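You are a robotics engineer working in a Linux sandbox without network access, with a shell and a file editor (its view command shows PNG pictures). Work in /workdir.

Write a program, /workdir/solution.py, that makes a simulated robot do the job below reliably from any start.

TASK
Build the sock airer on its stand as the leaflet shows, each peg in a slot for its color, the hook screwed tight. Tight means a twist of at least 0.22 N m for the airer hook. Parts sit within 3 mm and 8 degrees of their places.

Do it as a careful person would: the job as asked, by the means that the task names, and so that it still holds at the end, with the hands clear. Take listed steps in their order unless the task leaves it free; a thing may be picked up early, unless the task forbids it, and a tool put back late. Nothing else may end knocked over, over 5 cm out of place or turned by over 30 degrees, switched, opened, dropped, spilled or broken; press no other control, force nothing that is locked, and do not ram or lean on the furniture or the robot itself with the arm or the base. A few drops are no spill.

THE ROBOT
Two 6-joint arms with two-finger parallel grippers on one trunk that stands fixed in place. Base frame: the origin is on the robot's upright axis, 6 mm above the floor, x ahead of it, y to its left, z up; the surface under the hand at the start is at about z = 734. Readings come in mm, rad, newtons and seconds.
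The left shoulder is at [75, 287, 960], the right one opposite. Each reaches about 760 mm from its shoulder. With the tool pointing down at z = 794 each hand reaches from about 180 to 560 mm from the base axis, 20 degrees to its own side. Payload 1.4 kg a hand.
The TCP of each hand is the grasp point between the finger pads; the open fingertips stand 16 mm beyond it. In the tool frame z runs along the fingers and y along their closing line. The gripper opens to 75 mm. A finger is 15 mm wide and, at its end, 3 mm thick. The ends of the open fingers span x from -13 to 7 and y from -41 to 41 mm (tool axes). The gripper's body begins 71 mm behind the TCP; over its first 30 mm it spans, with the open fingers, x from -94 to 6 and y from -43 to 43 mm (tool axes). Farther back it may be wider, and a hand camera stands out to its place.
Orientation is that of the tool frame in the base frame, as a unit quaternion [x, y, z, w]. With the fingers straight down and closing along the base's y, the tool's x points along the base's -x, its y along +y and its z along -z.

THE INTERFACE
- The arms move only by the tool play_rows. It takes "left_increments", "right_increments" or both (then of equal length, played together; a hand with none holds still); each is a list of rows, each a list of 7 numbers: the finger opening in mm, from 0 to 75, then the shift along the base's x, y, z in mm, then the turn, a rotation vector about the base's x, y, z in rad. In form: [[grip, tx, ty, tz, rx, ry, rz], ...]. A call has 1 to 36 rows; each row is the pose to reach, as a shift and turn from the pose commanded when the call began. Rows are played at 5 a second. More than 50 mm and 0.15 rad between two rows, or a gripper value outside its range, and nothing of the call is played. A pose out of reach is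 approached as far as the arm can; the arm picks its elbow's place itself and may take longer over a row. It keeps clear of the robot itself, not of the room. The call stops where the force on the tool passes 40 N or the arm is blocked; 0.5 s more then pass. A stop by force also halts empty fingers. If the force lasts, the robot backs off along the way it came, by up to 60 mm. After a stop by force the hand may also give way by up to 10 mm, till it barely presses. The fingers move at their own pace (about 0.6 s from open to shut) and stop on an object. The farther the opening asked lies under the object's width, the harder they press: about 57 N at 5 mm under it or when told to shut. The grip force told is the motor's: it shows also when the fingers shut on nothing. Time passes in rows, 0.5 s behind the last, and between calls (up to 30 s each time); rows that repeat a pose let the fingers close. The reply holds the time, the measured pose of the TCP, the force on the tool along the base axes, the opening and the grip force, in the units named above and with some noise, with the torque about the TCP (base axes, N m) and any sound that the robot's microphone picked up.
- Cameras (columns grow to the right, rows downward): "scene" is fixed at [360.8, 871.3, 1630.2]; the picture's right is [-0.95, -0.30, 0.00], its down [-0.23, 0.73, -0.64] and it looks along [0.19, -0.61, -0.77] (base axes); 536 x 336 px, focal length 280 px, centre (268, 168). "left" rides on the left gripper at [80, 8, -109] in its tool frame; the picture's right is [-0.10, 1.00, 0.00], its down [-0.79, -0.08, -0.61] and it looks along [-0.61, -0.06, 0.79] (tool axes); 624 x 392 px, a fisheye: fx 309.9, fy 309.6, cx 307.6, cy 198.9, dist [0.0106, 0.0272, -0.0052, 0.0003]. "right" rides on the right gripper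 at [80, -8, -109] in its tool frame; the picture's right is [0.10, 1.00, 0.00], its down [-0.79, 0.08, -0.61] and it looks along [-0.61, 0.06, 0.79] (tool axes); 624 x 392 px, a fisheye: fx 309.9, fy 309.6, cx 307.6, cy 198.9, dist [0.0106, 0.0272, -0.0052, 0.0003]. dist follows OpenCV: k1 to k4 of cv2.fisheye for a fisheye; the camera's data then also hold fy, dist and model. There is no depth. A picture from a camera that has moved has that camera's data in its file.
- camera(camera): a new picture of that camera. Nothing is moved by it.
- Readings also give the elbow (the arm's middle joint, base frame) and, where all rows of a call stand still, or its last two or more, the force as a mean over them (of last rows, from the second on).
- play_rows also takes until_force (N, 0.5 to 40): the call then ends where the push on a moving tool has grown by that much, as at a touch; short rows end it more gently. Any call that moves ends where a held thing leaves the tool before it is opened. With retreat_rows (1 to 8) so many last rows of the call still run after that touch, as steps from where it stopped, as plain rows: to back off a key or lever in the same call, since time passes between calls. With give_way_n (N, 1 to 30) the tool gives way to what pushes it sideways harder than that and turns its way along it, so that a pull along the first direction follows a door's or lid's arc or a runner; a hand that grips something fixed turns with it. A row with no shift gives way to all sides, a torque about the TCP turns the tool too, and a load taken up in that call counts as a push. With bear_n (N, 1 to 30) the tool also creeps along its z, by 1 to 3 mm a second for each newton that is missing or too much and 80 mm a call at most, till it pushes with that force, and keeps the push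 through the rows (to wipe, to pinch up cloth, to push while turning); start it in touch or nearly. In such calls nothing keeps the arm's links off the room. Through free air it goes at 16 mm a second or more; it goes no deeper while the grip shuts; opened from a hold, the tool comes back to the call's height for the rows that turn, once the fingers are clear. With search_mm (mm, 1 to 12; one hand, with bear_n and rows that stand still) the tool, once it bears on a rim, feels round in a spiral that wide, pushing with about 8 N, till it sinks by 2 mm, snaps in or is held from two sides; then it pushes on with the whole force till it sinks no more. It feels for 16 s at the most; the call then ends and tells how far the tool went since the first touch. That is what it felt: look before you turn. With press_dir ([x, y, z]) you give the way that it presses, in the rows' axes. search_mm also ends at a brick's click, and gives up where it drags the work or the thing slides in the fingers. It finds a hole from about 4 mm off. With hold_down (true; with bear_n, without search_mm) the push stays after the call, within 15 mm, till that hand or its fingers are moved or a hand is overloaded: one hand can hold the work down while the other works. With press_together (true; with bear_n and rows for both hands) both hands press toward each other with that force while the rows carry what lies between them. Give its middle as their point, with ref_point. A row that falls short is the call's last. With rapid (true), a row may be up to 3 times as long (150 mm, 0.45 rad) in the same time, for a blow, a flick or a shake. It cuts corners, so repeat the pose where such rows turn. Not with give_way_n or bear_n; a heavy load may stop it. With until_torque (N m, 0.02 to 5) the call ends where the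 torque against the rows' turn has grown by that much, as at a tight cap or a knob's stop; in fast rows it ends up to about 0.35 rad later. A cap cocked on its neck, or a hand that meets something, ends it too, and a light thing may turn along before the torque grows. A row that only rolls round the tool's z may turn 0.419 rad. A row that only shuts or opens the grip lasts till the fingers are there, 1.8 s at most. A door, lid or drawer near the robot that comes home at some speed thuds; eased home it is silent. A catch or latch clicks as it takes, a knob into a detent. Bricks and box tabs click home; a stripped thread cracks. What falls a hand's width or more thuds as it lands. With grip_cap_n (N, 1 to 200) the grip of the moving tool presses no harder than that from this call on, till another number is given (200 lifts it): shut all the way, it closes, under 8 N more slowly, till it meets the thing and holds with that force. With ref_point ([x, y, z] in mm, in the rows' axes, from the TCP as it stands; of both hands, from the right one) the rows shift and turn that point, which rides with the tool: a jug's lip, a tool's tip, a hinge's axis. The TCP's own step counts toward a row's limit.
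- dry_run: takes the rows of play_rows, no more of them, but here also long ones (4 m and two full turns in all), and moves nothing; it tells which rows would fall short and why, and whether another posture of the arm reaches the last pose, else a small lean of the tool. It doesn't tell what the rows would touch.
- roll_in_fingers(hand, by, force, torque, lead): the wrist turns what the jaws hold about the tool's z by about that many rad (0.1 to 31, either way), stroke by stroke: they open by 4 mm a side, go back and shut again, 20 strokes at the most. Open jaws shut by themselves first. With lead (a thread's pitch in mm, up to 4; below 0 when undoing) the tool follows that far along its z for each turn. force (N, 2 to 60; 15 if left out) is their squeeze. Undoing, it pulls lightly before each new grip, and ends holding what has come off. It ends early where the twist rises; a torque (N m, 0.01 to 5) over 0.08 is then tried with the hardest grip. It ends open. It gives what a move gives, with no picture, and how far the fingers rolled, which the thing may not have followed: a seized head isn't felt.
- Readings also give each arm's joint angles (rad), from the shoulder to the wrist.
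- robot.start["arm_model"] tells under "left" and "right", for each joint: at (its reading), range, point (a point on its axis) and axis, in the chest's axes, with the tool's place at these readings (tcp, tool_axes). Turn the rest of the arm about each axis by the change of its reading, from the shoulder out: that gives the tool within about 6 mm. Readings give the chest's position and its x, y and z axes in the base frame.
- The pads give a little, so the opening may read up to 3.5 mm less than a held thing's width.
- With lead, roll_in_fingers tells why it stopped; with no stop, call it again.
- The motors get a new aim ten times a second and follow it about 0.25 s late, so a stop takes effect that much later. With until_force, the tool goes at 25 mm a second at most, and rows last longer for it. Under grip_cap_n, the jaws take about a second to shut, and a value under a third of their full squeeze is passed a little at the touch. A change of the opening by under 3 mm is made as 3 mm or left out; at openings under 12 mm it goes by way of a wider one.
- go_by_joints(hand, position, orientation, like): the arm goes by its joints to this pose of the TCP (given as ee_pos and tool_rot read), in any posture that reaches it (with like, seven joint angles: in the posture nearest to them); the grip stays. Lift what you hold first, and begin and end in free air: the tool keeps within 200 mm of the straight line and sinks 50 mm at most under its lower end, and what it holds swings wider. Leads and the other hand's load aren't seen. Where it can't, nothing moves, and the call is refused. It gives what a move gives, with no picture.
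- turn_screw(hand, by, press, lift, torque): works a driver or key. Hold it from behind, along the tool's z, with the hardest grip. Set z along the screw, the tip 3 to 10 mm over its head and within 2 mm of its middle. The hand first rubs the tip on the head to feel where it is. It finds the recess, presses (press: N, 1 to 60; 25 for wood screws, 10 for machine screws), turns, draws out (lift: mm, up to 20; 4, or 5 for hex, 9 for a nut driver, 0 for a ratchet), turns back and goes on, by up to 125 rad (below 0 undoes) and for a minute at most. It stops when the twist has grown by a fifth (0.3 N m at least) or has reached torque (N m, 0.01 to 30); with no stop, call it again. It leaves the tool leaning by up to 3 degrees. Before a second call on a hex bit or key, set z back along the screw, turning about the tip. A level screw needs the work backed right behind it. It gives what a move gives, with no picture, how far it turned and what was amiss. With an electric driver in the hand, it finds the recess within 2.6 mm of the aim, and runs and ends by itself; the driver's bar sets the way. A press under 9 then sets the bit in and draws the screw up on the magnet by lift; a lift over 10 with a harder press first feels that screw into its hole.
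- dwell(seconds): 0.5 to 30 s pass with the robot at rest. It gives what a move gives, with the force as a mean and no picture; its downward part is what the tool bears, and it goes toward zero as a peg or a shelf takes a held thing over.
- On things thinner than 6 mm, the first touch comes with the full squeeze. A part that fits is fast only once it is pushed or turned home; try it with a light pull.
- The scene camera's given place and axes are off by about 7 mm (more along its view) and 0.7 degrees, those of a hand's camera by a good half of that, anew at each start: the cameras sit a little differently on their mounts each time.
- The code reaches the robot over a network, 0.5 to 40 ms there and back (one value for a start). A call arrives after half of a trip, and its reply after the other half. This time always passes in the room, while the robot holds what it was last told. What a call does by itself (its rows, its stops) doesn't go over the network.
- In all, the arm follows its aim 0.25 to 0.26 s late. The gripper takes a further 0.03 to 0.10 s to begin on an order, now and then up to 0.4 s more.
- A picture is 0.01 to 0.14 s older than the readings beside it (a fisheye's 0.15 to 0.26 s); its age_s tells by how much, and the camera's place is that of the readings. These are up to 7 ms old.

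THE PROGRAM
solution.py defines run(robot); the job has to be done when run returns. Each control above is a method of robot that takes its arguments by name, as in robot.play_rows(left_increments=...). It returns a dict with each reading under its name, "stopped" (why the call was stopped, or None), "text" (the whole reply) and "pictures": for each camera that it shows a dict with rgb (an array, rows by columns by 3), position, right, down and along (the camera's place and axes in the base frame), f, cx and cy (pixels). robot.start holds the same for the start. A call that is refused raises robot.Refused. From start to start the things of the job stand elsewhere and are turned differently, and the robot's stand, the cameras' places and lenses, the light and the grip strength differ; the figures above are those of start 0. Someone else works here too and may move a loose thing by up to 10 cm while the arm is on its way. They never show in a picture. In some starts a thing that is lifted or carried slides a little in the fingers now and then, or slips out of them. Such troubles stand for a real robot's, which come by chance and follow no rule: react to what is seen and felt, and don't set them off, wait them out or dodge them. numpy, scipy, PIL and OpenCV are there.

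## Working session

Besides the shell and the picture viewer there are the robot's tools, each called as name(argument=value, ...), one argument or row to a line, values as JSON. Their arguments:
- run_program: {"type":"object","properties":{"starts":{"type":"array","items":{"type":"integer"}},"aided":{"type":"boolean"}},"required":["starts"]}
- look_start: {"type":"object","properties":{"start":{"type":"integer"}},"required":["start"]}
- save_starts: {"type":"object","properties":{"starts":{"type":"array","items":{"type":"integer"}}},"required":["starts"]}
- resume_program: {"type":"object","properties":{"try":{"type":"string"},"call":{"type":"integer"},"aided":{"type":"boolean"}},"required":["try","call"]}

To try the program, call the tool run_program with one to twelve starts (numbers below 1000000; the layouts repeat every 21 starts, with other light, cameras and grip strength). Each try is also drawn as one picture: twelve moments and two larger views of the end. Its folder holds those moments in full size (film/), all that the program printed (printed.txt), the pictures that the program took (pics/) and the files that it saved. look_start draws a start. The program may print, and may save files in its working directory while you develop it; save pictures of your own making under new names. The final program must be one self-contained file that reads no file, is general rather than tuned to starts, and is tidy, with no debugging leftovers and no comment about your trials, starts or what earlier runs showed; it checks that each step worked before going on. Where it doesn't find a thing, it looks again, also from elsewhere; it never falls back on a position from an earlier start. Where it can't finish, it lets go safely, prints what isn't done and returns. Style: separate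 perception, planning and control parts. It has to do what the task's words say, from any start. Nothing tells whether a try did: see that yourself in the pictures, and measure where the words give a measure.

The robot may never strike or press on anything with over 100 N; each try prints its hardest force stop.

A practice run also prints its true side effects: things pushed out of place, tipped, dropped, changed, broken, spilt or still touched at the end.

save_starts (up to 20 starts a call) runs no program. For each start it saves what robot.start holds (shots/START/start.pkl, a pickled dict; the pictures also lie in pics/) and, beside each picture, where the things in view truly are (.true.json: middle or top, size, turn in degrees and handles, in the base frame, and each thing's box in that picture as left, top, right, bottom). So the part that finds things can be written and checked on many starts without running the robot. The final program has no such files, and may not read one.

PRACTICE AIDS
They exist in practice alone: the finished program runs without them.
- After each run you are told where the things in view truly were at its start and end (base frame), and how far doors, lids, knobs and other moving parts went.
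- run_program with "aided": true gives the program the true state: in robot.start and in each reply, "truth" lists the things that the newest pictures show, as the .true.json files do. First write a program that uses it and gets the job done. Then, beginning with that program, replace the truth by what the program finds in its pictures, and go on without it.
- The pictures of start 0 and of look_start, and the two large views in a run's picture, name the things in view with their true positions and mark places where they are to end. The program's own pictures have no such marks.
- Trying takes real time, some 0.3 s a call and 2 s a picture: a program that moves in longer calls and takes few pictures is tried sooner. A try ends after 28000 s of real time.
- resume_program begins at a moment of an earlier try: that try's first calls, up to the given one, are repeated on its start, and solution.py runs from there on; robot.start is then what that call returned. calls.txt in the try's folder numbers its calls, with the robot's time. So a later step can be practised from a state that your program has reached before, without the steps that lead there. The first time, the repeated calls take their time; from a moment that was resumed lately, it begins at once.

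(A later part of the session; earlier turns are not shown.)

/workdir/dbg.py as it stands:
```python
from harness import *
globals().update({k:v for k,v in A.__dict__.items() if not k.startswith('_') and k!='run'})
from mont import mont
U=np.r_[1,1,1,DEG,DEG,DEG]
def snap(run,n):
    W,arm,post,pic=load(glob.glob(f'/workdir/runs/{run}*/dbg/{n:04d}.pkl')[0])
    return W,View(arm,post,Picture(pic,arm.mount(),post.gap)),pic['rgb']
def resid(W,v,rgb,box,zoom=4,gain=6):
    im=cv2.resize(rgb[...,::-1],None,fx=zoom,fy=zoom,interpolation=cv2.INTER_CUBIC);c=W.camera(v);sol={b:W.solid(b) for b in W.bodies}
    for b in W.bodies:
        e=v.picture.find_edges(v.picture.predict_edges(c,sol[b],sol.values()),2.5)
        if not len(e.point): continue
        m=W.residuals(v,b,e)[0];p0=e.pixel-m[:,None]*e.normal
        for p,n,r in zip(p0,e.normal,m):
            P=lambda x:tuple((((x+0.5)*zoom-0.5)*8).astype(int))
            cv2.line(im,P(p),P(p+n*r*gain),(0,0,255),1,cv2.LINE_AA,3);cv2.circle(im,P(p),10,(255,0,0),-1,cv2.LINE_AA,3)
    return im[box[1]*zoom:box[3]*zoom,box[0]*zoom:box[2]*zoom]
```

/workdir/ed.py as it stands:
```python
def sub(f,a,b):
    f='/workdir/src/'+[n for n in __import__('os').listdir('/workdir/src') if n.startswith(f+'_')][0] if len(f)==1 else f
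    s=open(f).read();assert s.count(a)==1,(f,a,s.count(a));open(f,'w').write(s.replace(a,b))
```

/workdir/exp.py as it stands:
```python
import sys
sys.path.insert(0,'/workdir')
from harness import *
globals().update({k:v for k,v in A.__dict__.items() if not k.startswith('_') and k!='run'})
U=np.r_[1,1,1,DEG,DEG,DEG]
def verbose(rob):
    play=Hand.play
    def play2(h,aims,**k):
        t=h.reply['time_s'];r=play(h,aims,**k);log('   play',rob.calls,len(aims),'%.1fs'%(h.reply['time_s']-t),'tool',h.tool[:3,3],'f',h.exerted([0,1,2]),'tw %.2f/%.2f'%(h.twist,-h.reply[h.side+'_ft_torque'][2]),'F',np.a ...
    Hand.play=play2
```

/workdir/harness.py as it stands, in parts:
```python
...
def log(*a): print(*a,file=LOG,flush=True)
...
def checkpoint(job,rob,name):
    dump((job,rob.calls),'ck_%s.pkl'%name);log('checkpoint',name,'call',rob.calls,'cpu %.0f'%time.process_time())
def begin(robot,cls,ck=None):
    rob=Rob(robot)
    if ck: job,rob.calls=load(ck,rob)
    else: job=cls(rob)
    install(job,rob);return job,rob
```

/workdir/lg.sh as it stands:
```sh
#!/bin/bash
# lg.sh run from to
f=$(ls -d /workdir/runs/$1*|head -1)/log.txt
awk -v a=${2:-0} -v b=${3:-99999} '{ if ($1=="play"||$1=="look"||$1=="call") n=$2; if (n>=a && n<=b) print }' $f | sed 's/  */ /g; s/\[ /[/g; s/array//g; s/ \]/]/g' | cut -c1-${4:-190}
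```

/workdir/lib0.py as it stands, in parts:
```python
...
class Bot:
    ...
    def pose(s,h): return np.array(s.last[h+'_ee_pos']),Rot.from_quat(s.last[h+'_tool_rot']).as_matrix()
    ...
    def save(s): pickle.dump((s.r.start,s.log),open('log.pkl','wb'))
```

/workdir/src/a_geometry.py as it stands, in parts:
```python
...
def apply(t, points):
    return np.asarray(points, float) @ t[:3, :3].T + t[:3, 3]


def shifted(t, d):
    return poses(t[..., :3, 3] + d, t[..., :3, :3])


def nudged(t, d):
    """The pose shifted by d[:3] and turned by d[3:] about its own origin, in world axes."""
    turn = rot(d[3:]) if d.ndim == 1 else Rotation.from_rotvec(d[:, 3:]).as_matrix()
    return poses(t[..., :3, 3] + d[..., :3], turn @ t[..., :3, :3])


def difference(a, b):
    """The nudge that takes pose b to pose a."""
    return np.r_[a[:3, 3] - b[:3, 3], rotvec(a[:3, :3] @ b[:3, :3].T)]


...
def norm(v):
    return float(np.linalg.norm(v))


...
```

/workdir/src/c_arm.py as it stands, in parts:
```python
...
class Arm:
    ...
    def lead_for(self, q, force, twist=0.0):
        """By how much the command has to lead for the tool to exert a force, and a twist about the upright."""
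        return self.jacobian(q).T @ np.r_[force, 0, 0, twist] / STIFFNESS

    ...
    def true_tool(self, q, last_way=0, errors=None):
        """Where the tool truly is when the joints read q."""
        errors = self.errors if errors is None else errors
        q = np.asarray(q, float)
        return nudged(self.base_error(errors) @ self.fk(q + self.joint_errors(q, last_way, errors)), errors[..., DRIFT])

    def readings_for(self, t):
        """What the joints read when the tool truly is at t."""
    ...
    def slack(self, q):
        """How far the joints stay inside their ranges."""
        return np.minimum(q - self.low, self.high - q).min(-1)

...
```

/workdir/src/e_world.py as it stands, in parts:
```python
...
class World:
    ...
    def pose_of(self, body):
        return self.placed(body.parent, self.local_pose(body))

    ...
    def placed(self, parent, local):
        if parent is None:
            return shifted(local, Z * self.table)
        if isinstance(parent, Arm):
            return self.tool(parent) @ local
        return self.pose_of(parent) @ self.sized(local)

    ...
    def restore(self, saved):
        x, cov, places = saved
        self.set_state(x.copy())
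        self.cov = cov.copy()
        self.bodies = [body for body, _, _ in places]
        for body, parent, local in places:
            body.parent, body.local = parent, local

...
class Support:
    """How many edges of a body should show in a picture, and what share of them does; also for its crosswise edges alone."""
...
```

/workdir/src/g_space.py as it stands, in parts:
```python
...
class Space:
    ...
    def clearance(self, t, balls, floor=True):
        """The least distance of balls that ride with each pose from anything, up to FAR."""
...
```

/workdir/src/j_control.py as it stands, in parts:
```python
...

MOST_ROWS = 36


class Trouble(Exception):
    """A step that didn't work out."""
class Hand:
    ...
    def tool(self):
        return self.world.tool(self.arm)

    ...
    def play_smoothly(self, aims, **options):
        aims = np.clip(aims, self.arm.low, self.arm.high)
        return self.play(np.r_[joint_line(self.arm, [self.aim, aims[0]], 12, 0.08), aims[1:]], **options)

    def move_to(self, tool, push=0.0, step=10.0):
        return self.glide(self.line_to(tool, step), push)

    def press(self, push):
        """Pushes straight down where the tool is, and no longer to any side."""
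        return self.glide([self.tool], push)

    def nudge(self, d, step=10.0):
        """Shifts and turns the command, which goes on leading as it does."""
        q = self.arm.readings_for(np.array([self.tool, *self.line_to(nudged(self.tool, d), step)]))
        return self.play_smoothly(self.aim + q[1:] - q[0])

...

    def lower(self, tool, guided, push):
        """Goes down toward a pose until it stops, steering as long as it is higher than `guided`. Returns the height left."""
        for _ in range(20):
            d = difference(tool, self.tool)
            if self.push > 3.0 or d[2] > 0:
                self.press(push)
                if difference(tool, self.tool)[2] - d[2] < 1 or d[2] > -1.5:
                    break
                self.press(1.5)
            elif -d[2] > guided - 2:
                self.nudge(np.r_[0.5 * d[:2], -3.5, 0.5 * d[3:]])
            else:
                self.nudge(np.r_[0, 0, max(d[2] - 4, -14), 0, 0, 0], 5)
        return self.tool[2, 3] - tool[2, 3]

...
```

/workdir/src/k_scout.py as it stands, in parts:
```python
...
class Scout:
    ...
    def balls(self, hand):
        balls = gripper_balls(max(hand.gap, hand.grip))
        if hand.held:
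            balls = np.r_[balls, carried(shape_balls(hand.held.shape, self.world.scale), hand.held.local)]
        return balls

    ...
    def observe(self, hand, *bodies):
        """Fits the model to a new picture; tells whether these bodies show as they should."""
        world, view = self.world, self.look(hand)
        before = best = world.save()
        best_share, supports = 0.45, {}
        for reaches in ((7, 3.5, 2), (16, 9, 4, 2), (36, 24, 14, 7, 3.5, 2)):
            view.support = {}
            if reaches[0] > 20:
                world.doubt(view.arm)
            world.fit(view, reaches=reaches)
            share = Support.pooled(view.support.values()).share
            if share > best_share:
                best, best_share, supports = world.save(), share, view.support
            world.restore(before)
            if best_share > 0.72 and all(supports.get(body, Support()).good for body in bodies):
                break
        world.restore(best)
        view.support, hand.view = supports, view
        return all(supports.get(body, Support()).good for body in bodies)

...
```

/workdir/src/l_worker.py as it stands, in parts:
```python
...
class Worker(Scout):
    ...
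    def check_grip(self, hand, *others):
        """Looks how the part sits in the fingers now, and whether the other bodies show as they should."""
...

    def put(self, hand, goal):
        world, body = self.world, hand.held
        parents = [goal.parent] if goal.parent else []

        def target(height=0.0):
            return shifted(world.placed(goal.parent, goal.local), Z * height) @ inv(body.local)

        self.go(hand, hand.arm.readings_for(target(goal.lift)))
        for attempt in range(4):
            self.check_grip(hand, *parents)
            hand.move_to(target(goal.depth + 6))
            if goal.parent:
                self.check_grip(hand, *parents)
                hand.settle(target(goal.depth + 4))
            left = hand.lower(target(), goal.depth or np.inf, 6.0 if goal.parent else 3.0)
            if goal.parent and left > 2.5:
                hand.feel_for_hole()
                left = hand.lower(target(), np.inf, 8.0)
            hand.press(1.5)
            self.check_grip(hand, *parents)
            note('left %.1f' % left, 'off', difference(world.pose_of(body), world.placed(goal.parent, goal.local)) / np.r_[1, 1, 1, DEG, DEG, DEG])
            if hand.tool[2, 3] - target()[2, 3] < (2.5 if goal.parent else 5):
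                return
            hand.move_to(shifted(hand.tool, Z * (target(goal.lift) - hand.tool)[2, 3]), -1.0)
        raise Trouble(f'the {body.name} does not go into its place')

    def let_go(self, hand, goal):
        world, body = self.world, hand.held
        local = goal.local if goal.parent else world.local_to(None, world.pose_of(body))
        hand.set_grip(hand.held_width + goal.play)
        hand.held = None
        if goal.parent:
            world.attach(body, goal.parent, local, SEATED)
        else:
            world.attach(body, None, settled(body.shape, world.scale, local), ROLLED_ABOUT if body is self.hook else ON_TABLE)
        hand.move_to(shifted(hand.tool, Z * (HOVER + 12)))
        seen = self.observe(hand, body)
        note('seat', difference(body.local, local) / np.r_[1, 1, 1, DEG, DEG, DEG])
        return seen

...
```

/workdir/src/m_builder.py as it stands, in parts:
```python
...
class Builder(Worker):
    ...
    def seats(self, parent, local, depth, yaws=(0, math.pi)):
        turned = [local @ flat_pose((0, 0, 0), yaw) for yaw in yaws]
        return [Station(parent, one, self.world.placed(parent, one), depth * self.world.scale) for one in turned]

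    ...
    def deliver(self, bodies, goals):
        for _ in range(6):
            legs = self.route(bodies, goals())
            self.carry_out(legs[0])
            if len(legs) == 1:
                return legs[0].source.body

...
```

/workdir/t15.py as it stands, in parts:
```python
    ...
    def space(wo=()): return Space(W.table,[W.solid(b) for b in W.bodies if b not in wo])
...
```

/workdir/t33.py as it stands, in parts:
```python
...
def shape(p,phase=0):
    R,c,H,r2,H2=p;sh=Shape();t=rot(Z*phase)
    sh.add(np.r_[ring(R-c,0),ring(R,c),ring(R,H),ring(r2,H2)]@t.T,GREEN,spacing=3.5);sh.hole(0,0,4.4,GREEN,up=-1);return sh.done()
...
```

```bash
cd /workdir && sed 's/  */ /g' runs/026*/log.txt
```

```text
ramp 0.00 [ 0.1 -16.3 22.5 -12.6 0.5 -5.1] [ -0.1 16.3 -22.5 12.6 -0.5 5.1]
ramp 0.25 [-0.7 -3.1 3.3 -0.3 0.7 -5.2] [ 1.6 5.6 -1.3 1.8 0.8 6. ]
ramp 0.50 [-0. -2.6 6.5 -0.4 0.5 -2.2] [ 1.8 7.6 -2.5 3.4 2.5 3.9]
ramp 0.75 [-0. -1.5 10. 1.6 0.4 -3.2] [ 2.6 9. -4. 2.9 4.1 5.8]
ramp 1.00 [ 0.9 -1.5 12. -0.4 0.4 -3.2] [ 2.6 11.5 -4. 6.4 5.6 6.7]
ramp 1.25 [ 1.6 3.9 12.2 1.5 7.2 -0.1] [ 2.8 8.6 -2.2 6. 0.3 4.5]
ramp 1.50 [ 3.3 14. 5.4 8.7 7.3 -0.2] [2. 1. 6.6 0.3 1.7 5.4]
ramp 1.75 [ 5.4 18.4 6.7 13.8 7.4 1.8] [ 0.8 -0.9 7.3 -3.3 3.1 4.3]
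ramp 2.00 [ 3.9 18.2 22.1 8.2 7.1 -0.1] [ 3.1 1.8 -6.1 3.8 4.9 7.1]
ramp 1.00 [ 1.2 12.8 15.5 -2. 5.3 1.8] [ 2.3 -2.8 -7.5 8. 0.7 1.7]
ramp 0.75 [ 2.9 13.4 6.9 5. 5.5 1.8] [-0.2 -5.9 -0.9 -0.5 -1. 0.9]
ramp 0.50 [ 1.2 13. 5.1 3.4 5.4 -0.1] [ 0.6 -8. -1.1 -0.4 -2.4 1.9]
ramp 0.25 [ 0.2 13.2 -0.6 3.6 5.4 -0.2] [ 0.7 -10.7 2.6 -2.1 -3.9 1. ]
ramp 0.00 [ 1.1 13.2 -3.5 4.8 5.4 -0.2] [ -1.1 -13.2 3.5 -4.8 -5.4 0.2]
ramp -0.25 [-0.2 0. 5. -7.7 2.5 -0.1] [-0.7 -2.5 -7. 6.2 -4. -0.8]
ramp -0.50 [ 0.2 0.1 -1.4 -5.1 2.4 -0.2] [-2. -5.1 -2.6 2.1 -5.4 -1.5]
ramp -0.75 [-2.1 -4.8 -0.7 -7.5 -1.5 -0.1] [-0.6 -2.7 -5.3 3. -3. -2.5]
ramp -1.00 [-2.1 -6.3 -5.9 -7.4 0.4 -2.2] [-1.4 -3.7 -2.1 1.4 -6.4 -1.3]
ramp -1.25 [ -1.7 -9.5 -10.5 -5.5 0.4 -0.1] [-2.7 -3. 0.5 -2. -7.9 -4.2]
ramp -1.50 [ -2.7 -8.3 -11. -7.5 -3.4 -2.1] [-2.5 -6.7 -1. -1.5 -5.6 -3.1]
ramp -1.75 [ -5.7 -13.3 -17.6 -7.1 -10.7 -7.2] [-0.4 -4.2 3.6 -3.4 0.2 1.1]
ramp -2.00 [ -5.4 -14.7 -15.5 -10.4 -10.7 -5.2] [-1.6 -5.3 -0.5 -1.6 -1.3 -1.8]
ramp -1.00 [ -0.2 -14.9 -5.1 -8.7 -8.5 -3.3] [-3.3 4.9 -2.9 2.7 2.5 -0.2]
ramp -0.75 [ -1.4 -12.9 -5.4 -7.2 -4.8 -5.2] [-1.2 5.4 -0.6 2.7 0.3 2.6]
ramp -0.50 [ -2.4 -11.4 -5.6 -2.7 -6.4 -5.1] [ 0.7 6.4 1.6 -0.3 3.4 3.4]
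ramp -0.25 [-2.6 -9.7 -1.5 -2.4 -6.3 -5.2] [ 1.7 7.2 -0.5 0.9 4.8 4.3]
ramp 0.00 [-5.6 -5.9 1.6 -0.1 -4.7 -5.2] [ 5.6 5.9 -1.6 0.1 4.7 5.2]
ramp 0.25 [-0.2 -4.7 12.5 -5.3 -1.5 -3.2] [ 1.1 7.2 -10.5 6.8 3. 4. ]
ramp 0.50 [-0.4 0.4 6.6 4.7 -1.4 -3.2] [ 2.1 4.6 -2.6 -1.7 4.4 4.9]
ramp 0.75 [-0. -1. 12.8 -1.8 0.5 -3.3] [ 2.7 8.5 -6.8 6.3 4. 5.9]
ramp 1.00 [ 0.6 4. 6.6 4.9 0.2 -3.2] [2.9 6. 1.4 1.1 5.8 6.7]
ramp 1.25 [ 0.6 11. 8.2 6.5 0.6 -3.1] [3.8 1.5 1.8 1. 6.9 7.5]
ramp 1.50 [ 3.1 12.4 19.1 4.8 2.3 1.8] [ 2.2 2.6 -7.1 4.2 6.7 3.5]
d2 [ 1.8 -5.9 12.5 -10.5 -1.5 2.2] [-0.3 -1.2 -0.4] 1.5
d2 [ 2.9 12.7 -26.2 17.3 -1.6 1.7] [ 0.2 -2. 1. ] 1.7
d2 [ 0.7 1.1 1.7 1.2 -1.7 2.2] [-1.2 -0.3 -0.9] 1.6
d2 [ -0.8 1.3 -11.6 3. -3.5 -1.5] [ 2. -1.3 2.6] 1.8
d2 [ 1.8 0.1 8.1 -1.3 -3.6 5.8] [-2.3 -0.8 -2. ] 1.6
d2 [ 1.6 4.5 6. -0.1 -1.5 -1.5] [-2.7 -0.1 -3.5] 1.6
d4 [-0.2 1.3 5.9 -5.4 -1.4 -2.7] [-0.5 -0.1 -2. ] 2.5
d4 [ 1.6 -2.7 7.4 -4.7 0.4 -1.8] [-0.8 -0.4 -0.7] 2.5
d4 [ 1.8 -0.9 -1.6 0.6 0.5 0.7] [ 0. -0.8 0.8] 2.3
d4 [ 0.1 4.8 -14.4 3.6 0.5 -1.3] [ 2.3 -0.9 1.5] 2.3
d4 [ 0.6 3.1 -7.6 3.6 -3.6 -2.7] [ 0.2 -1.3 0.7] 2.4
d4 [-0.5 -8.6 7. -3.2 -3.4 -3.4] [-0.4 -0.4 2.3] 2.7
d2b [ 2.3 -5.9 6.8 -3.7 -1.6 -1.2] [-0.9 -1.2 1. ] 2.4
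d2b [ 4.6 1.3 9.7 0.6 -1.4 0.2] [-4.2 -1. -3. ] 2.4
d2b [ 1.8 2.8 -18.4 9.9 0.2 2.9] [ 1.7 -1.5 3.4] 2.6
d2b [ 4.8 -2.7 3.4 -1.2 2.5 2.1] [-1.1 -1.4 0.3] 2.4
d2b [ 1.9 1.7 -2.8 3.1 0.8 0.5] [-0.6 -0.5 -0.1] 2.2
d2b [-1.3 -1.6 1.9 -3.9 -1.7 1.1] [ 1. -0.1 0.4] 2.2
```

```bash
cd /workdir && cat > solution.py <<'EOF'
import sys
sys.path.insert(0,'/workdir')
from exp import *
def run(robot):
    J,rob=begin(robot,Builder,'/workdir/runs/025_start1/ck_stood.pkl');W=J.world
    h=J.hands[W.arms['left']];arm=h.arm
    q0=arm.readings_for(pose((480,80,900),rot(Z*1.2)@DOWN))
    J.go(h,q0);q0=h.aim.copy();c=arm.fk(q0)[:3,3];p0=c.copy()
    def step(d,n,name):
        nonlocal c
        r=rob.play_rows(left_increments=[[h.grip,*d,0,0,0]]*n);c=c+d
        log(name,c-p0,np.array(r['left_ee_pos'])-p0,r['left_tool_rot'],r['left_ft_force'],'%.1f'%r['time_s'])
        return r
    for k in range(4): r=step([0,0,0],1,'zero')
    log(r['text'])
    for k in range(6): step([0.01,0,0],1,'tiny')
    for k in range(14): step([0.5,0,0],1,'x')
    for k in range(20): r=step([-0.5,0,0],4,'x4')
    log(r['text'])
EOF
```

```text
(no output)
```

resume_program(
  try="025_start1",
  call=164,
)

```text
start 1: the program ran to its end; ended at 335 s after 46 calls; force stops 0; side effects: none; picture: runs/027_start1/film.png
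truly, at the start (base frame, mm): airer spine middle [566.0, 324.0, 755.0], turned -1.0 degrees; cross bar middle [481.0, 219.0, 737.0], turned 11.0 degrees; cross bar middle [559.0, 590.0, 737.0], turned -30.0 degrees; cross bar middle [596.0, 436.0, 737.0], turned 168.0 degrees; cover strip middle [585.0, -79.0, 736.0], turned 89.0 degrees; red hanging peg middle [451.0, -277.0, 774.0], turned -96.0 degrees; red hanging peg middle [359.0, -213.0, 774.0], turned -96.0 degrees; yellow hanging peg middle [316.0, -155.0, 774.0], turned -96.0 degrees; yellow hanging peg middle [304.0, -260.0, 774.0], turned -96.0 degrees; yellow hanging peg middle [347.0, -319.0, 774.0], turned -96.0 degrees; yellow hanging peg middle [414.0, -166.0, 774.0], turned -96.0 degrees; yellow hanging peg middle [402.0, -271.0, 774.0], turned -96.0 degrees; yellow hanging peg middle [445.0, -330.0, 774.0], turned -96.0 degrees; blue hanging peg middle [310.0, -207.0, 774.0], turned -96.0 degrees; blue hanging peg middle [298.0, -313.0, 774.0], turned -96.0 degrees; blue hanging peg middle [365.0, -160.0, 774.0], turned -96.0 degrees
truly, at the end (base frame, mm): airer spine middle [566.0, 324.0, 755.0], turned -1.0 degrees; cross bar middle [386.0, 536.0, 737.0], turned 92.0 degrees; cross bar middle [559.0, 590.0, 737.0], turned -30.0 degrees; cross bar middle [596.0, 436.0, 737.0], turned 168.0 degrees; cover strip middle [457.0, -458.0, 736.0], turned -21.0 degrees; red hanging peg middle [451.0, -277.0, 774.0], turned -96.0 degrees; yellow hanging peg middle [304.0, -260.0, 774.0], turned -96.0 degrees; yellow hanging peg middle [347.0, -319.0, 774.0], turned -96.0 degrees; yellow hanging peg middle [402.0, -271.0, 774.0], turned -96.0 degrees; yellow hanging peg middle [445.0, -330.0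, 774.0], turned -96.0 degrees; blue hanging peg middle [298.0, -313.0, 774.0], turned -96.0 degrees; blue hanging peg middle [353.0, -266.0, 774.0], turned -96.0 degrees; blue hanging peg middle [396.0, -324.0, 774.0], turned -96.0 degrees; airer hook middle [557.0, -391.0, 768.0], turned 61.0 degrees; sock airer leaflet middle [799.0, -31.0, 864.0], turned -111.0 degrees
```

```bash
cd /workdir && sed 's/  */ /g' runs/027*/log.txt | grep -v "^right\|^chest"
```

```text
zero [0. 0. 0.] [-0.7 1.4 1.8] [-0.572, 0.82, -0.02, -0.008] [-1.2, 1.2, -0.6] 292.2
zero [0. 0. 0.] [-0.7 1.4 1.8] [-0.572, 0.82, -0.02, -0.008] [-0.8, 0.4, 0.1] 292.9
zero [0. 0. 0.] [-0.7 1.4 1.8] [-0.572, 0.82, -0.02, -0.008] [-1.3, 0.3, 0.1] 293.6
zero [0. 0. 0.] [-0.7 1.4 1.8] [-0.572, 0.82, -0.02, -0.008] [-0.4, 0.6, -0.7] 294.3
time_s: 294.3
left_ee_pos: [481.3, 76.1, 903.9]
left_tool_rot: [-0.572, 0.82, -0.02, -0.008]
left_ft_force: [-0.4, 0.6, -0.7]
left_mean force: [-1.0, 0.88, -0.39]
left_ft_torque: [-0.01, -0.03, 0.03]
left_finger_gap: 38.9
left_finger_force: 0.0
left_joint angles: [0.384, 0.831, 0.0, 0.962, 1.323, 1.536, 1.6]
left_elbow: [259.2, 220.1, 1137.9]
left joints allow a turn about the tool's z of: [0.698, -0.349]
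tiny [0. 0. 0.] [-0.7 1.4 1.8] [-0.572, 0.82, -0.02, -0.008] [-1.6, 0.3, -0.7] 295.1
tiny [0. 0. 0.] [-0.7 1.4 1.8] [-0.572, 0.82, -0.02, -0.008] [-2.0, 0.0, -1.2] 295.8
tiny [0. 0. 0.] [-0.7 1.4 1.8] [-0.572, 0.82, -0.02, -0.008] [-0.9, -0.2, -0.2] 296.5
tiny [0. 0. 0.] [-0.7 1.4 1.8] [-0.572, 0.82, -0.02, -0.008] [-1.0, 0.7, 0.3] 297.2
tiny [0. 0. 0.] [-0.7 1.4 1.8] [-0.572, 0.82, -0.02, -0.008] [-1.5, -0.6, 0.5] 298.0
tiny [0.1 0. 0. ] [-0.7 1.4 1.8] [-0.572, 0.82, -0.02, -0.008] [-1.1, 1.2, -0.2] 298.7
x [0.6 0. 0. ] [0.3 0.9 1.4] [-0.572, 0.82, -0.021, -0.007] [-1.7, 1.2, -1.0] 299.4
x [1.1 0. 0. ] [1.5 1. 1.5] [-0.572, 0.82, -0.021, -0.007] [-0.7, 0.6, -0.3] 300.1
x [1.6 0. 0. ] [3.4 1.5 1.5] [-0.573, 0.819, -0.022, -0.007] [2.8, -0.6, 0.9] 300.9
x [2.1 0. 0. ] [2.3 0.6 1.8] [-0.573, 0.819, -0.02, -0.007] [-2.2, 0.9, -1.4] 301.6
x [2.6 0. 0. ] [3.1 0.8 1.9] [-0.573, 0.819, -0.02, -0.007] [-1.4, 1.2, 0.3] 302.3
x [3.1 0. 0. ] [3.2 0.8 1.9] [-0.573, 0.819, -0.02, -0.007] [-0.7, 0.1, -0.6] 303.0
x [3.6 0. 0. ] [3.7 0.5 2. ] [-0.573, 0.819, -0.02, -0.007] [-0.9, 0.9, -0.3] 303.8
x [4.1 0. 0. ] [4.7 0.1 1.9] [-0.573, 0.819, -0.02, -0.007] [-3.1, 1.2, -0.4] 304.5
x [4.6 0. 0. ] [4.8 0.1 2. ] [-0.573, 0.819, -0.021, -0.007] [-1.2, 0.0, 0.1] 305.2
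x [5.1 0. 0. ] [ 5.7 -0.3 1.9] [-0.573, 0.819, -0.021, -0.007] [-1.8, 0.6, 0.1] 305.9
x [5.6 0. 0. ] [ 6.4 -0.4 2.9] [-0.573, 0.819, -0.02, -0.007] [-3.0, 0.9, -1.7] 306.7
x [6.1 0. 0. ] [ 6.7 -0.6 3.2] [-0.573, 0.819, -0.021, -0.007] [-1.6, 1.0, -0.4] 307.4
x [6.6 0. 0. ] [ 6.7 -0.6 3.2] [-0.573, 0.819, -0.021, -0.007] [-2.3, 1.1, -1.2] 308.1
x [7.1 0. 0. ] [ 7.5 -0.4 2.1] [-0.574, 0.819, -0.021, -0.007] [-1.3, 1.2, -1.5] 308.8
x4 [6.6 0. 0. ] [ 7.5 -0.4 2.2] [-0.574, 0.819, -0.021, -0.007] [-1.1, 0.6, -0.4] 310.2
x4 [6.1 0. 0. ] [ 6.7 -0.3 1.5] [-0.574, 0.819, -0.02, -0.007] [-0.5, 0.9, 0.5] 311.5
x4 [5.6 0. 0. ] [ 6.7 -0.3 1.5] [-0.574, 0.819, -0.02, -0.007] [1.0, 0.1, 0.2] 312.8
x4 [5.1 0. 0. ] [ 4.5 0.5 -1.7] [-0.573, 0.819, -0.016, -0.01] [0.6, -0.3, -0.1] 314.1
x4 [4.6 0. 0. ] [ 4.5 0.5 -1.7] [-0.573, 0.819, -0.016, -0.01] [0.9, -0.2, 0.4] 315.5
x4 [4.1 0. 0. ] [ 4.2 0.4 -2.3] [-0.573, 0.819, -0.015, -0.011] [1.0, 0.0, 0.6] 316.8
x4 [3.6 0. 0. ] [ 4.2 0.4 -2.3] [-0.573, 0.819, -0.015, -0.011] [0.8, -0.8, 0.7] 318.1
x4 [3.1 0. 0. ] [ 2.3 0.7 -3.4] [-0.573, 0.82, -0.013, -0.012] [1.0, -0.9, 0.2] 319.4
x4 [2.6 0. 0. ] [ 1.4 1.5 -3.7] [-0.573, 0.82, -0.013, -0.012] [0.7, -0.9, 0.7] 320.8
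x4 [2.1 0. 0. ] [ 0.7 1.2 -4.1] [-0.573, 0.82, -0.013, -0.012] [1.0, -0.2, 0.0] 322.1
x4 [1.6 0. 0. ] [ 0.7 1.2 -4.1] [-0.573, 0.82, -0.013, -0.012] [1.4, -0.4, -0.1] 323.4
x4 [1.1 0. 0. ] [ 0.2 1.3 -3.5] [-0.573, 0.82, -0.013, -0.012] [1.6, -0.7, 0.3] 324.7
x4 [0.6 0. 0. ] [-0.5 1.6 -3.9] [-0.573, 0.819, -0.012, -0.013] [1.8, -0.5, -0.2] 326.1
x4 [0.1 0. 0. ] [-0.5 1.6 -3.9] [-0.573, 0.819, -0.012, -0.013] [1.7, -0.9, -0.5] 327.4
x4 [-0.4 0. 0. ] [-1.4 1.1 -3.6] [-0.573, 0.819, -0.012, -0.013] [0.9, -1.0, 0.0] 328.7
x4 [-0.9 0. 0. ] [-1.4 1.1 -3.6] [-0.573, 0.819, -0.012, -0.013] [1.5, 0.0, 0.5] 330.0
x4 [-1.4 0. 0. ] [-2.3 1.8 -2.7] [-0.573, 0.819, -0.012, -0.013] [0.4, 0.1, 0.2] 331.4
x4 [-1.9 0. 0. ] [-2.2 1.7 -2.7] [-0.573, 0.819, -0.012, -0.013] [1.0, 0.3, 0.1] 332.7
x4 [-2.4 0. 0. ] [-2.7 1.1 -3.7] [-0.573, 0.82, -0.013, -0.012] [0.7, -0.9, -0.1] 334.0
x4 [-2.9 0. 0. ] [-3.2 1.3 -2.8] [-0.573, 0.82, -0.013, -0.012] [1.6, -0.8, 0.1] 335.3
time_s: 335.3
left_ee_pos: [478.8, 76.0, 899.3]
left_tool_rot: [-0.573, 0.82, -0.013, -0.012]
left_ft_force: [1.6, -0.8, 0.1]
left_mean force: [1.76, -0.76, 0.24]
left_ft_torque: [-0.02, 0.03, 0.02]
left_finger_gap: 38.9
left_finger_force: 0.0
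left_joint angles: [0.386, 0.84, 0.0, 0.965, 1.328, 1.536, 1.606]
left_elbow: [261.0, 217.9, 1136.0]
left joints allow a turn about the tool's z of: [0.698, -0.349]
```

```bash
cd /workdir && python - <<'EOF'
from ed import sub
s=open('src/j_control.py').read()
i=s.index('    def lower(self, tool, guided, push):')
s=s[:i]+'''    def lower(self, tool, tip, guided, push):
        """Goes down toward a pose until it stops, and returns the height left.

        Until pins or a slot take over at the height `guided`, it steers the point `tip` of the tool frame.
        """
        patience = 0.6
        for _ in range(45):
            d = difference(tool @ pose(tip), self.tool @ pose(tip))
            height = -d[2]
            if self.push > 3.0 or height < 0:
                before = self.tool[2, 3]
                self.nudge(np.r_[0, 0, min(0, (self.push - push) / VERTICAL_STIFFNESS), 0, 0, 0])
                if before - self.tool[2, 3] < 2 or height < 1.5:
                    break
            elif height > guided - 3:
                waiting = 0 < height - guided < 4 and guided and norm(d[:2]) + 50 * abs(d[5]) > patience
                patience += 0.07 * waiting
                down = 0.3 if waiting else np.clip((height - guided) / 2, 2.5, 8)
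                self.nudge(difference(nudged(self.tool @ pose(tip), np.r_[0.6 * d[:2], -down, 0.5 * d[3:]]) @ pose(-tip), self.tool))
            else:
                self.nudge(np.r_[0, 0, -min(height + 4, 14), 0, 0, 0], 5)
        return self.tool[2, 3] - tool[2, 3]

    def rub(self, tool, widest=5.0):
        """Circles about a pose under a light push until the tool sinks. Tells whether it did."""
        self.press(3.0)
        height, turn = self.tool[2, 3], np.arange(1, 9) / 8
        centre = pose(np.r_[tool[:2, 3], height], tool[:3, :3])
        for lap in range(2, 12):
            circle = (lap + turn) * np.exp(2j * math.pi * turn)
            q = self.arm.readings_for(np.array([self.tool, *shifted(centre, np.c_[circle.real, circle.imag, 0 * turn])]))
            self.play_smoothly(self.q + q[1:] - q[0] + self.arm.lead_for(self.q, -3.5 * Z))
            if self.tool[2, 3] < height - 3.5 or norm((self.tool - centre)[:2, 3]) > widest:
                break
        return self.tool[2, 3] < height - 3.5
'''
s=s.replace("MOST_ROWS = 36\n","MOST_ROWS = 36\nVERTICAL_STIFFNESS = 0.33  # N per mm\n")
open('src/j_control.py','w').write(s)
s=open('src/l_worker.py').read()
i=s.index('    def put(self');j=s.index('    def let_go')
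s=s[:i]+'''    def look_past(self, hand, tool, parent):
        """Looks from both sides of a pose, where the held part hides less of what lies under it."""
        for side in (1, -1):
            q = hand.arm.readings_for(shifted(tool, side * 50 * tool[:3, 1] + 10 * Z))
            if hand.arm.slack(q) > 0.03 and self.space().clearance(hand.arm.true_tool(q), self.balls(hand)) > 12:
                self.go(hand, q)
                self.check_grip(hand, parent)

    def put(self, hand, goal):
        world, body = self.world, hand.held
        parents = [goal.parent] if goal.parent else []

        def target(height=0.0):
            return shifted(world.placed(goal.parent, goal.local), Z * height) @ inv(body.local)

        def lower(push):
            return hand.lower(target(), apply(body.local, Z * body.shape.low[2] * world.scale), goal.depth, push)

        for attempt in range(4):
            if goal.parent and (attempt or body.shape in (SPINE, COVER)):
                self.look_past(hand, target(goal.lift), goal.parent)
            self.go(hand, hand.arm.readings_for(target(goal.lift)))
            self.check_grip(hand, *parents)
            hand.move_to(target(goal.depth + 10))
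            if goal.parent:
                self.check_grip(hand, *parents)
            left = lower(6.0 if goal.parent else 3.0)
            if goal.parent and left > 2.5:
                note('blocked %.1f' % left)
                self.check_grip(hand, *parents)
                hand.rub(target())
                hand.press(3.0)
                left = lower(8.0)
            hand.press(1.5)
            self.check_grip(hand, *parents)
            note('left %.1f' % left, 'off', difference(world.pose_of(body), world.placed(goal.parent, goal.local)) / np.r_[1, 1, 1, DEG, DEG, DEG])
            if hand.tool[2, 3] - target()[2, 3] < (2.5 if goal.parent else 5):
                return
            hand.move_to(shifted(hand.tool, Z * (target(goal.lift) - hand.tool)[2, 3]), -1.0)
        raise Trouble(f'the {body.name} does not go into its place')

'''+s[j:]
open('src/l_worker.py','w').write(s)
sub('k',"""            if share > best_share:
                best, best_share, supports = world.save(), share, view.support
            world.restore(before)
            if best_share > 0.72 and""","""            share += 0.1 * (all(view.support.get(body, Support()).good for body in bodies) - 1)
            if share > best_share + 0.05:
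                best, best_share, supports = world.save(), share, view.support
            world.restore(before)
            if best_share > 0.72 and""")
sub('k',"best_share, supports = 0.45, {}","best_share, supports = 0.35, {}")
EOF
cat > solution.py <<'EOF'
import sys
sys.path.insert(0,'/workdir')
from exp import *
def run(robot):
    J,rob=begin(robot,Builder,'/workdir/runs/025_start1/ck_stood.pkl');W=J.world;verbose(rob)
    J.deliver([J.spine],lambda:J.seats(J.stand,SPINE_SEAT,22));bars=list(J.bars)
    checkpoint(J,rob,'spine')
    for seat,d in zip(BAR_SEATS,(33,22,22)): bars.remove(J.deliver(bars,lambda:J.seats(J.spine,seat,d)))
    checkpoint(J,rob,'bars')
    J.deliver([J.cover],lambda:J.seats(J.spine,COVER_SEAT,21));checkpoint(J,rob,'cover')
EOF
```

```text
(no output)
```

resume_program(
  try="025_start1",
  call=164,
  aided=true,
)

```text
start 1: the program ran to its end; ended at 476 s after 180 calls; force stops 0; side effects: none; picture: runs/028_start1/film.png
truly, at the start (base frame, mm): airer spine middle [566.0, 324.0, 755.0], turned -1.0 degrees; cross bar middle [481.0, 219.0, 737.0], turned 11.0 degrees; cross bar middle [559.0, 590.0, 737.0], turned -30.0 degrees; cross bar middle [596.0, 436.0, 737.0], turned 168.0 degrees; cover strip middle [585.0, -79.0, 736.0], turned 89.0 degrees; red hanging peg middle [451.0, -277.0, 774.0], turned -96.0 degrees; red hanging peg middle [359.0, -213.0, 774.0], turned -96.0 degrees; yellow hanging peg middle [316.0, -155.0, 774.0], turned -96.0 degrees; yellow hanging peg middle [304.0, -260.0, 774.0], turned -96.0 degrees; yellow hanging peg middle [347.0, -319.0, 774.0], turned -96.0 degrees; yellow hanging peg middle [414.0, -166.0, 774.0], turned -96.0 degrees; yellow hanging peg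 middle [402.0, -271.0, 774.0], turned -96.0 degrees; yellow hanging peg middle [445.0, -330.0, 774.0], turned -96.0 degrees; blue hanging peg middle [310.0, -207.0, 774.0], turned -96.0 degrees; blue hanging peg middle [298.0, -313.0, 774.0], turned -96.0 degrees; blue hanging peg middle [365.0, -160.0, 774.0], turned -96.0 degrees
truly, at the end (base frame, mm): airer spine middle [496.0, 72.0, 829.0], turned -96.0 degrees; cross bar middle [496.0, 72.0, 825.0], turned -7.0 degrees; cross bar middle [486.0, -26.0, 825.0], turned -7.0 degrees; cross bar middle [506.0, 170.0, 825.0], turned 174.0 degrees; cover strip middle [497.0, 73.0, 836.0], turned 84.0 degrees; red hanging peg middle [451.0, -277.0, 774.0], turned -96.0 degrees; red hanging peg middle [359.0, -213.0, 774.0], turned -96.0 degrees; yellow hanging peg middle [414.0, -166.0, 774.0], turned -96.0 degrees; yellow hanging peg middle [402.0, -271.0, 774.0], turned -96.0 degrees; yellow hanging peg middle [445.0, -330.0, 774.0], turned -96.0 degrees; blue hanging peg middle [365.0, -160.0, 774.0], turned -96.0 degrees; blue hanging peg middle [408.0, -218.0, 774.0], turned -96.0 degrees; blue hanging peg middle [396.0, -324.0, 774.0], turned -96.0 degrees; airer hook middle [557.0, -391.0, 768.0], turned 61.0 degrees; sock airer leaflet middle [799.0, -31.0, 864.0], turned -111.0 degrees
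```

```bash
cd /workdir && ./lg.sh 028 0 9999 170 | grep -v "^ play\|^ truth"; cat runs/028*/printed.txt | tail -5
```

```text
route spine 0.0 [('left', ([-2.9, 0. , 18.5]), ([494.9, 75.1, 806.1]))]
 look 167 l 0.99 spine:125/1.00/41/1.00 d2.8
 look 172 l 0.98 spine:92/0.98/25/0.92 d1.6
 look 176 l 0.99 spine*:73/0.99/23/0.96 d0.5
 look 178 l 0.91 stand:54/0.85/32/0.75 d1.4 spine*:72/0.96/21/1.00 d0.3
 look 180 l 0.82 stand:36/0.64/15/0.47 d0.5 spine*:71/0.92/21/1.00 d0.1
 look 182 l BAD 0.88 stand:39/0.69/18/0.33 d0.6 spine*:71/0.99/21/1.00 d0.0
 look 194 l BAD 0.77 stand:57/0.74/18/0.17 d1.1 spine*:73/0.78/23/0.87 d0.1
left -0.3 off [0.3 0.2 1.1 -0. -0.5 0.]
 look 197 l 0.86 spine:125/0.90/41/0.93 d1.0
seat [0.4 -0.3 0.8 0.3 -0. -0.]
checkpoint spine call 197 cpu 3
route cross bar 0.6 [('left', ([-42.7, 0. , 18.1]), ([495.3, 75.4, 820.7]))]
 look 199 l 0.96 cross:163/0.94/48/0.88 d0.8
 look 204 l 0.96 cross:122/0.93/31/0.97 d0.5
 look 209 l 0.97 cross*:100/0.99/26/1.00 d0.9
 look 211 l 0.87 spine:224/0.77/79/0.92 d0.6 cross*:111/0.89/31/0.84 d2.3
 look 213 l 0.88 spine:220/0.82/80/0.96 d1.5 cross*:111/0.92/31/1.00 d0.1
 look 234 l 0.87 spine:190/0.83/75/0.95 d1.3 cross*:79/0.91/21/0.71 d3.9
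left -3.9 off [0.3 0.2 0.7 -0.5 -6. -0.4]
 look 237 l 0.85 cross:143/0.89/42/0.83 d0.7
seat [-0.2 -0.2 -0.3 0.5 0. -0.4]
route cross bar 0.6 [('left', ([44.4, 0. , 18.5]), ([505.3, 172.7, 820.7]))]
 look 239 l 0.96 cross:161/0.94/48/0.90 d1.7
 look 243 l 0.96 cross:136/0.92/32/0.81 d0.5
 look 247 l 0.97 cross*:116/0.94/31/0.84 d1.1
 look 249 l 0.91 spine:196/0.88/68/0.91 d0.9 cross*:135/0.92/36/1.00 d1.5
 look 251 l 0.91 stand:44/0.70/23/0.43 d1.0 spine:195/0.89/68/0.96 d1.1 cross*:135/0.92/36/0.97 d0.1
 look 266 l 0.88 spine:168/0.86/63/0.89 d1.0 cross*:118/0.88/30/0.73 d0.3
left -1.1 off [-0. 0.9 -0. 0.6 -0.5 0.2]
 look 269 l 0.88 stand:55/0.67/30/0.43 d0.7 cross:141/0.89/42/0.86 d0.5
seat [-0.7 -0.1 -0.2 -0.1 -0.4 0.2]
route cross bar 0.8 [('left', ([38. , 0. , 17.5]), ([484. , -22.5, 820.7]))]
 look 271 l 0.91 cross:150/0.93/43/0.79 d2.9
 look 274 l 0.77 cross:105/0.80/56/0.86 d1.9 cross:43/0.84/6/0.17 d0.5
 look 282 l 0.84 cross*:93/0.89/52/0.92 d0.7
 look 284 l 0.85 spine:125/0.87/42/0.93 d0.9 cross*:88/0.89/52/0.85 d0.4
 look 286 l 0.85 spine:134/0.90/44/0.93 d0.4 cross*:88/0.86/52/0.83 d0.2
blocked 18.8
 look 297 l 0.83 spine:118/0.90/32/1.00 d0.8 cross*:90/0.88/52/0.81 d0.1
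 look 304 l 0.84 spine:103/0.87/29/0.97 d0.5 cross*:89/0.92/48/0.85 d0.6
left -1.3 off [0.5 -0.3 -0.1 0.6 -1. -0.3]
 look 307 l 0.87 cross:118/0.83/42/0.83 d0.7
seat [0.1 0.6 0.1 -0.2 0.6 -0.3]
checkpoint bars call 307 cpu 9
route cover strip 0.5 [('right', ([-47.9, 0. , 18.1]), ([494.6, 75. , 832.3]))]
 look 311 r 0.91 cover:131/0.96/33/0.85 d3.1
 look 315 r 0.86 cover:95/0.96/37/1.00 d2.2 hook:27/0.59/10/0.40 d1.9
 look 321 r 0.92 cover*:65/1.00/34/1.00 d1.2
 look 323 r 0.90 cover*:65/0.86/34/0.82 d0.1 spine:104/0.72/33/0.88 d3.3
 look 325 r 0.88 cover*:65/0.91/34/0.85 d0.1 spine:8/0.62/0/0.00 d2.1
 look 327 r 0.87 cover*:65/0.89/34/0.79 d0.0 spine:7/0.57/4/0.25 d1.1
 look 341 r 0.75 cover*:58/0.72/31/0.71 d0.9 spine:23/0.87/17/0.94 d1.3
left -1.0 off [0.4 0.4 0.3 -0.3 -0.4 0.2]
 look 344 r 0.86 cover:129/0.75/37/0.84 d2.5
seat [-0.3 0.3 0.4 -0.2 -0.2 0.3]
checkpoint cover call 344 cpu 12
```

```bash
cd /workdir && cat lay.py t20.py; ls runs | tr '\n' ' '; sed -n 190,262p src/f_detect.py
```

```text
from dbg import *
def survey_dir(k): return sorted(glob.glob(f'/workdir/runs/00[89]_start{k}')+glob.glob(f'/workdir/runs/010_start{k}'))[-1]
def layout(k,cls=None):
    f=f'/workdir/v/start{k}.pkl'
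    if not os.path.exists(f): pickle.dump(pickle.load(open(survey_dir(k)+'/log.pkl','rb'))[0],open(f,'wb'))
    class R: start=pickle.load(open(f,'rb'))
    J=(cls or Scout)(R);W=J.world;x,cov,bs=pickle.load(open(f'/workdir/v/w{k}.pkl','rb'))
    if k in(9,17):
        bs=list(bs);i=[n for n,_ in bs].index('spine');a,b=bs[i][1],bs[i+3][1];bs[i]=('spine',b);bs[i+3]=('bar',shifted(a,a[:3,0]*np.sign(a[0,0])*30))
    X0=W.x.copy();X0[:86]=x[:86];W.set_state(X0);pegs=iter(J.pegs);bars=iter(J.bars)
    for name,local in bs:
        b=next(pegs) if name=='peg' else next(bars) if name=='bar' else getattr(J,name)
        W.attach(b,J.rack if name=='peg' else None,local,ON_TABLE)
    h=pickle.load(open(f'/workdir/v/hook{k}.pkl','rb'));c=apply(h,Z*8)
    yaw={8:-83*DEG,16:165*DEG}.get(k,math.atan2(h[1,2],h[0,2]))
    W.attach(J.hook,None,resting(HOOK,W.scale,rot(Z*yaw)@lying(HOOK,70*DEG),c[:2]),ROLLED_ABOUT)
    return J,W
def draw(J,extra=(),k=0.3):
    W=J.world;im=np.full((int(1000*k),int(1600*k),3),255,np.uint8)
    P=lambda p:np.c_[(950-p[:,1])*k,(950-p[:,0])*k]
    for a in W.arms.values():
        for r in (500,600,690): cv2.circle(im,tuple(P(a.foot[None])[0].astype(int)),int(r*k),(225,225,225),1)
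    for sh,t,s in [W.solid(b) for b in W.bodies]:
        for piece,m in zip(sh.pieces,sh.material): cv2.fillConvexPoly(im,cv2.convexHull((8*P(apply(t,piece*s))).astype(np.int32)),tuple((COLOURS[m][::-1]*230).tolist()),cv2.LINE_AA,3)
    for sh,t,s in extra:
        cv2.polylines(im,[cv2.convexHull((8*P(apply(t,np.vstack(sh.pieces)*s))).astype(np.int32))],True,(200,0,200),1,cv2.LINE_AA,3)
    return im
def ghosts(J):
    W=J.world;sp=W.placed(J.stand,pose((0,0,75)))
    return [(SPINE,sp,W.scale)]+[(BAR,sp@W.sized(flat_pose((x,0,14),math.pi/2)),W.scale) for x in(-100,0,100)]+[(COVER,sp@W.sized(pose((0,0,26))),W.scale)]
if __name__=='__main__':
    ims=[]
    for k in range(21):
        J,W=layout(k);im=draw(J,ghosts(J),0.25);cv2.putText(im,'%d s%.2f'%(k,W.scale),(3,14),0,0.5,(0,0,0),1);ims.append(im[20:230])
    mont(ims,'v/m.png',4)
from lay import *
def table(J):
    W=J.world;b=J.bench()
    J.top=TopView([],W.table);kit=np.vstack([apply(t,shape_balls(sh,s)[:,:3]) for sh,t,s in map(W.solid,W.bodies)]);kit=apply(inv(b),kit)
    J.table_top=J.top.region(apply(b,corners((max(kit[:,0].min()-80,-800),-222,0),(640,max(130,kit[:,1].max()),1))))
if __name__=='__main__':
  for k in map(int,sys.argv[1:]):
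    J,W=layout(k,Builder);table(J);t=time.time();print(k,[b.name for b in W.bodies if b.name not in('peg','stand','rack') and J.in_the_way(b)])
    for b in J.bars:
        if J.in_the_way(b): J.route([b],J.seats(J.stand,SPINE_SEAT@BAR_SEATS[0],33),True)
    if J.in_the_way(J.cover): J.route([J.cover],J.seats(J.stand,SPINE_SEAT@COVER_SEAT,21),True)
    legs=J.route([J.hook],J.standing_stops(J.hook));print(time.time()-t)
    for l in legs or []: print([np.degrees(np.arccos(-(s.place@l.grasp)[2,2])).round() for s in (l.source,l.goal)],np.degrees(np.arccos(l.goal.local[2,2])))
002_start1 004_start0 005_start0 006_start0 007_start0 008_start1 008_start3 009_start0 009_start10 009_start2 009_start4 009_start5 009_start6 009_start7 009_start8 009_start9 010_start11 010_start12 010_start13 010_start14 010_start15 010_start16 010_start17 010_start18 010_start19 010_start20 011_start1 011_start2 012_start1 012_start4 013_start5 014_start1 015_start1 016_start1 017_start1 018_start1 019_start1 020_start1 021_start1 022_start0 022_start1 022_start19 023_start1 024_start1 025_start1 026_start1 027_start1 028_start1 class TopView:
    """What the pictures show on a level plane, as maps of each material."""

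    CELL = 2.5

    def __init__(self, sights, height, low=(-350, -750), high=(1000, 1200)):
        self.corner = np.array(low, float)
        self.size = np.ceil((high - self.corner) / self.CELL).astype(int)
        self.xy = self.corner + self.CELL * np.dstack(np.indices(self.size))
        points = np.dstack([self.xy, np.full(self.size, height)]).astype(np.float32)
        self.weight = np.zeros(self.size, np.float32)
        totals = dict.fromkeys((TABLE, WOOD, BROWN, DARK, GREEN), 0)
        for sight in sights:
            picture, camera, usable = sight.picture, sight.camera, sight.usable
            seen = apply(inv(camera), points).astype(np.float32)
            uv = picture.lens.project(seen).astype(np.float32)
            distance = np.linalg.norm(seen, axis=-1)
            steepness = (camera[2, 3] - height) / distance
            weight = cv2.remap(usable.astype(np.float32), uv, None, cv2.INTER_NEAREST) * (steepness > 0.35)
            weight *= steepness ** 4 * (400 / np.maximum(distance, 200)) ** 2
            self.weight += weight
            for material, odds in material_odds(picture).items():
                totals[material] = totals[material] + weight * cv2.remap(odds, uv, None, cv2.INTER_LINEAR)
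        self.maps = {material: total / (self.weight + 1e-6) for material, total in totals.items()}
        self.maps[None] = np.maximum(self.maps[TABLE], 0.6 * (self.weight == 0))

    def cells(self, places):
        """Places are complex numbers: x + 1j * y."""
        return tuple(np.clip(((v - c) / self.CELL).round().astype(int), 0, n - 1)
                     for v, c, n in zip((places.real, places.imag), self.corner, self.size))

    def region(self, points):
        """The cells within the hull of these points."""
        outline = cv2.convexHull(np.stack(self.cells(points[:, :2] @ (1, 1j))[::-1], 1).astype(np.int32))
        return cv2.fillConvexPoly(np.zeros(self.size, np.uint8), outline, 1) > 0

    def footprint(self, shape, t, scale, margin=0.0):
        return self.region(apply(t, scale * (np.vstack(shape.pieces)[:, None] + ring(margin, 0, 6)).reshape(-1, 3)))

    def matches(self, material, length, width, most=4):
        """Poses on the table for a rectangle of this material with bare table around it, the likeliest first."""
        along, ends, sides = np.linspace(-1, 1, 14)[:, None] * (length / 2 - 5), np.array([[-1], [1]]), np.array([-1j, 1j])
        across = np.array([-1j, 0, 1j]) * (width / 2 - 5)
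        inside, beside = (along + sides * (width / 2 - 4)).ravel(), (along + sides * (width / 2 + 8)).ravel()
        tips, beyond = (ends * (length / 2 + d) + across for d in (-5, 6))

        def scores(centres, yaws):
            def mean(kind, points):
                return self.maps[kind][self.cells(centres[:, None] + np.exp(1j * yaws)[:, None] * points)].mean(1)

            return (mean(material, inside) ** 2 * mean(None, beside) * (0.5 + 0.5 * mean(None, beyond.ravel()))
                    * (0.3 + 0.7 * mean(material, tips[0]) * mean(material, tips[1])))

        window = int(2 * width / self.CELL)
        likely = (cv2.blur(self.maps[material], (5, 5)) > 0.45) & (cv2.blur(self.maps[None], (window, window)) > 0.2)
        centres = self.xy[::2, ::2][likely[::2, ::2]] @ (1, 1j)
        yaws = np.arange(0, 180, 2.5) * DEG
        table = np.array([scores(centres, np.full(len(centres), yaw)) for yaw in yaws])
        for _ in range(most):
            if table.max(initial=0) < 0.1:
                return
            k, i = np.unravel_index(table.argmax(), table.shape)
            table[np.outer(np.abs(wrap(yaws - yaws[k], math.pi)) < 0.3, np.abs(centres - centres[i]) < 0.8 * STRIP_WIDTH)] = 0
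            dx, dy, turn = grid(np.arange(-8, 9), np.arange(-8, 9), np.arange(-8, 9) * 0.4 * DEG)
            values = scores(centres[i] + dx + 1j * dy, yaws[k] + turn)
            dx, dy, turn = (np.average(v, weights=(values / values.max()) ** 30) for v in (dx, dy, turn))
            yield flat_pose((centres[i].real + dx, centres[i].imag + dy, 0), yaws[k] + turn)

    def cover_up(self, shape, t, scale):
        """Takes a thing that has been found off the maps."""
        covered = self.footprint(shape, t, scale, 7)
        for material, values in self.maps.items():
            values[covered] = 0.6 if material is None else 0
```

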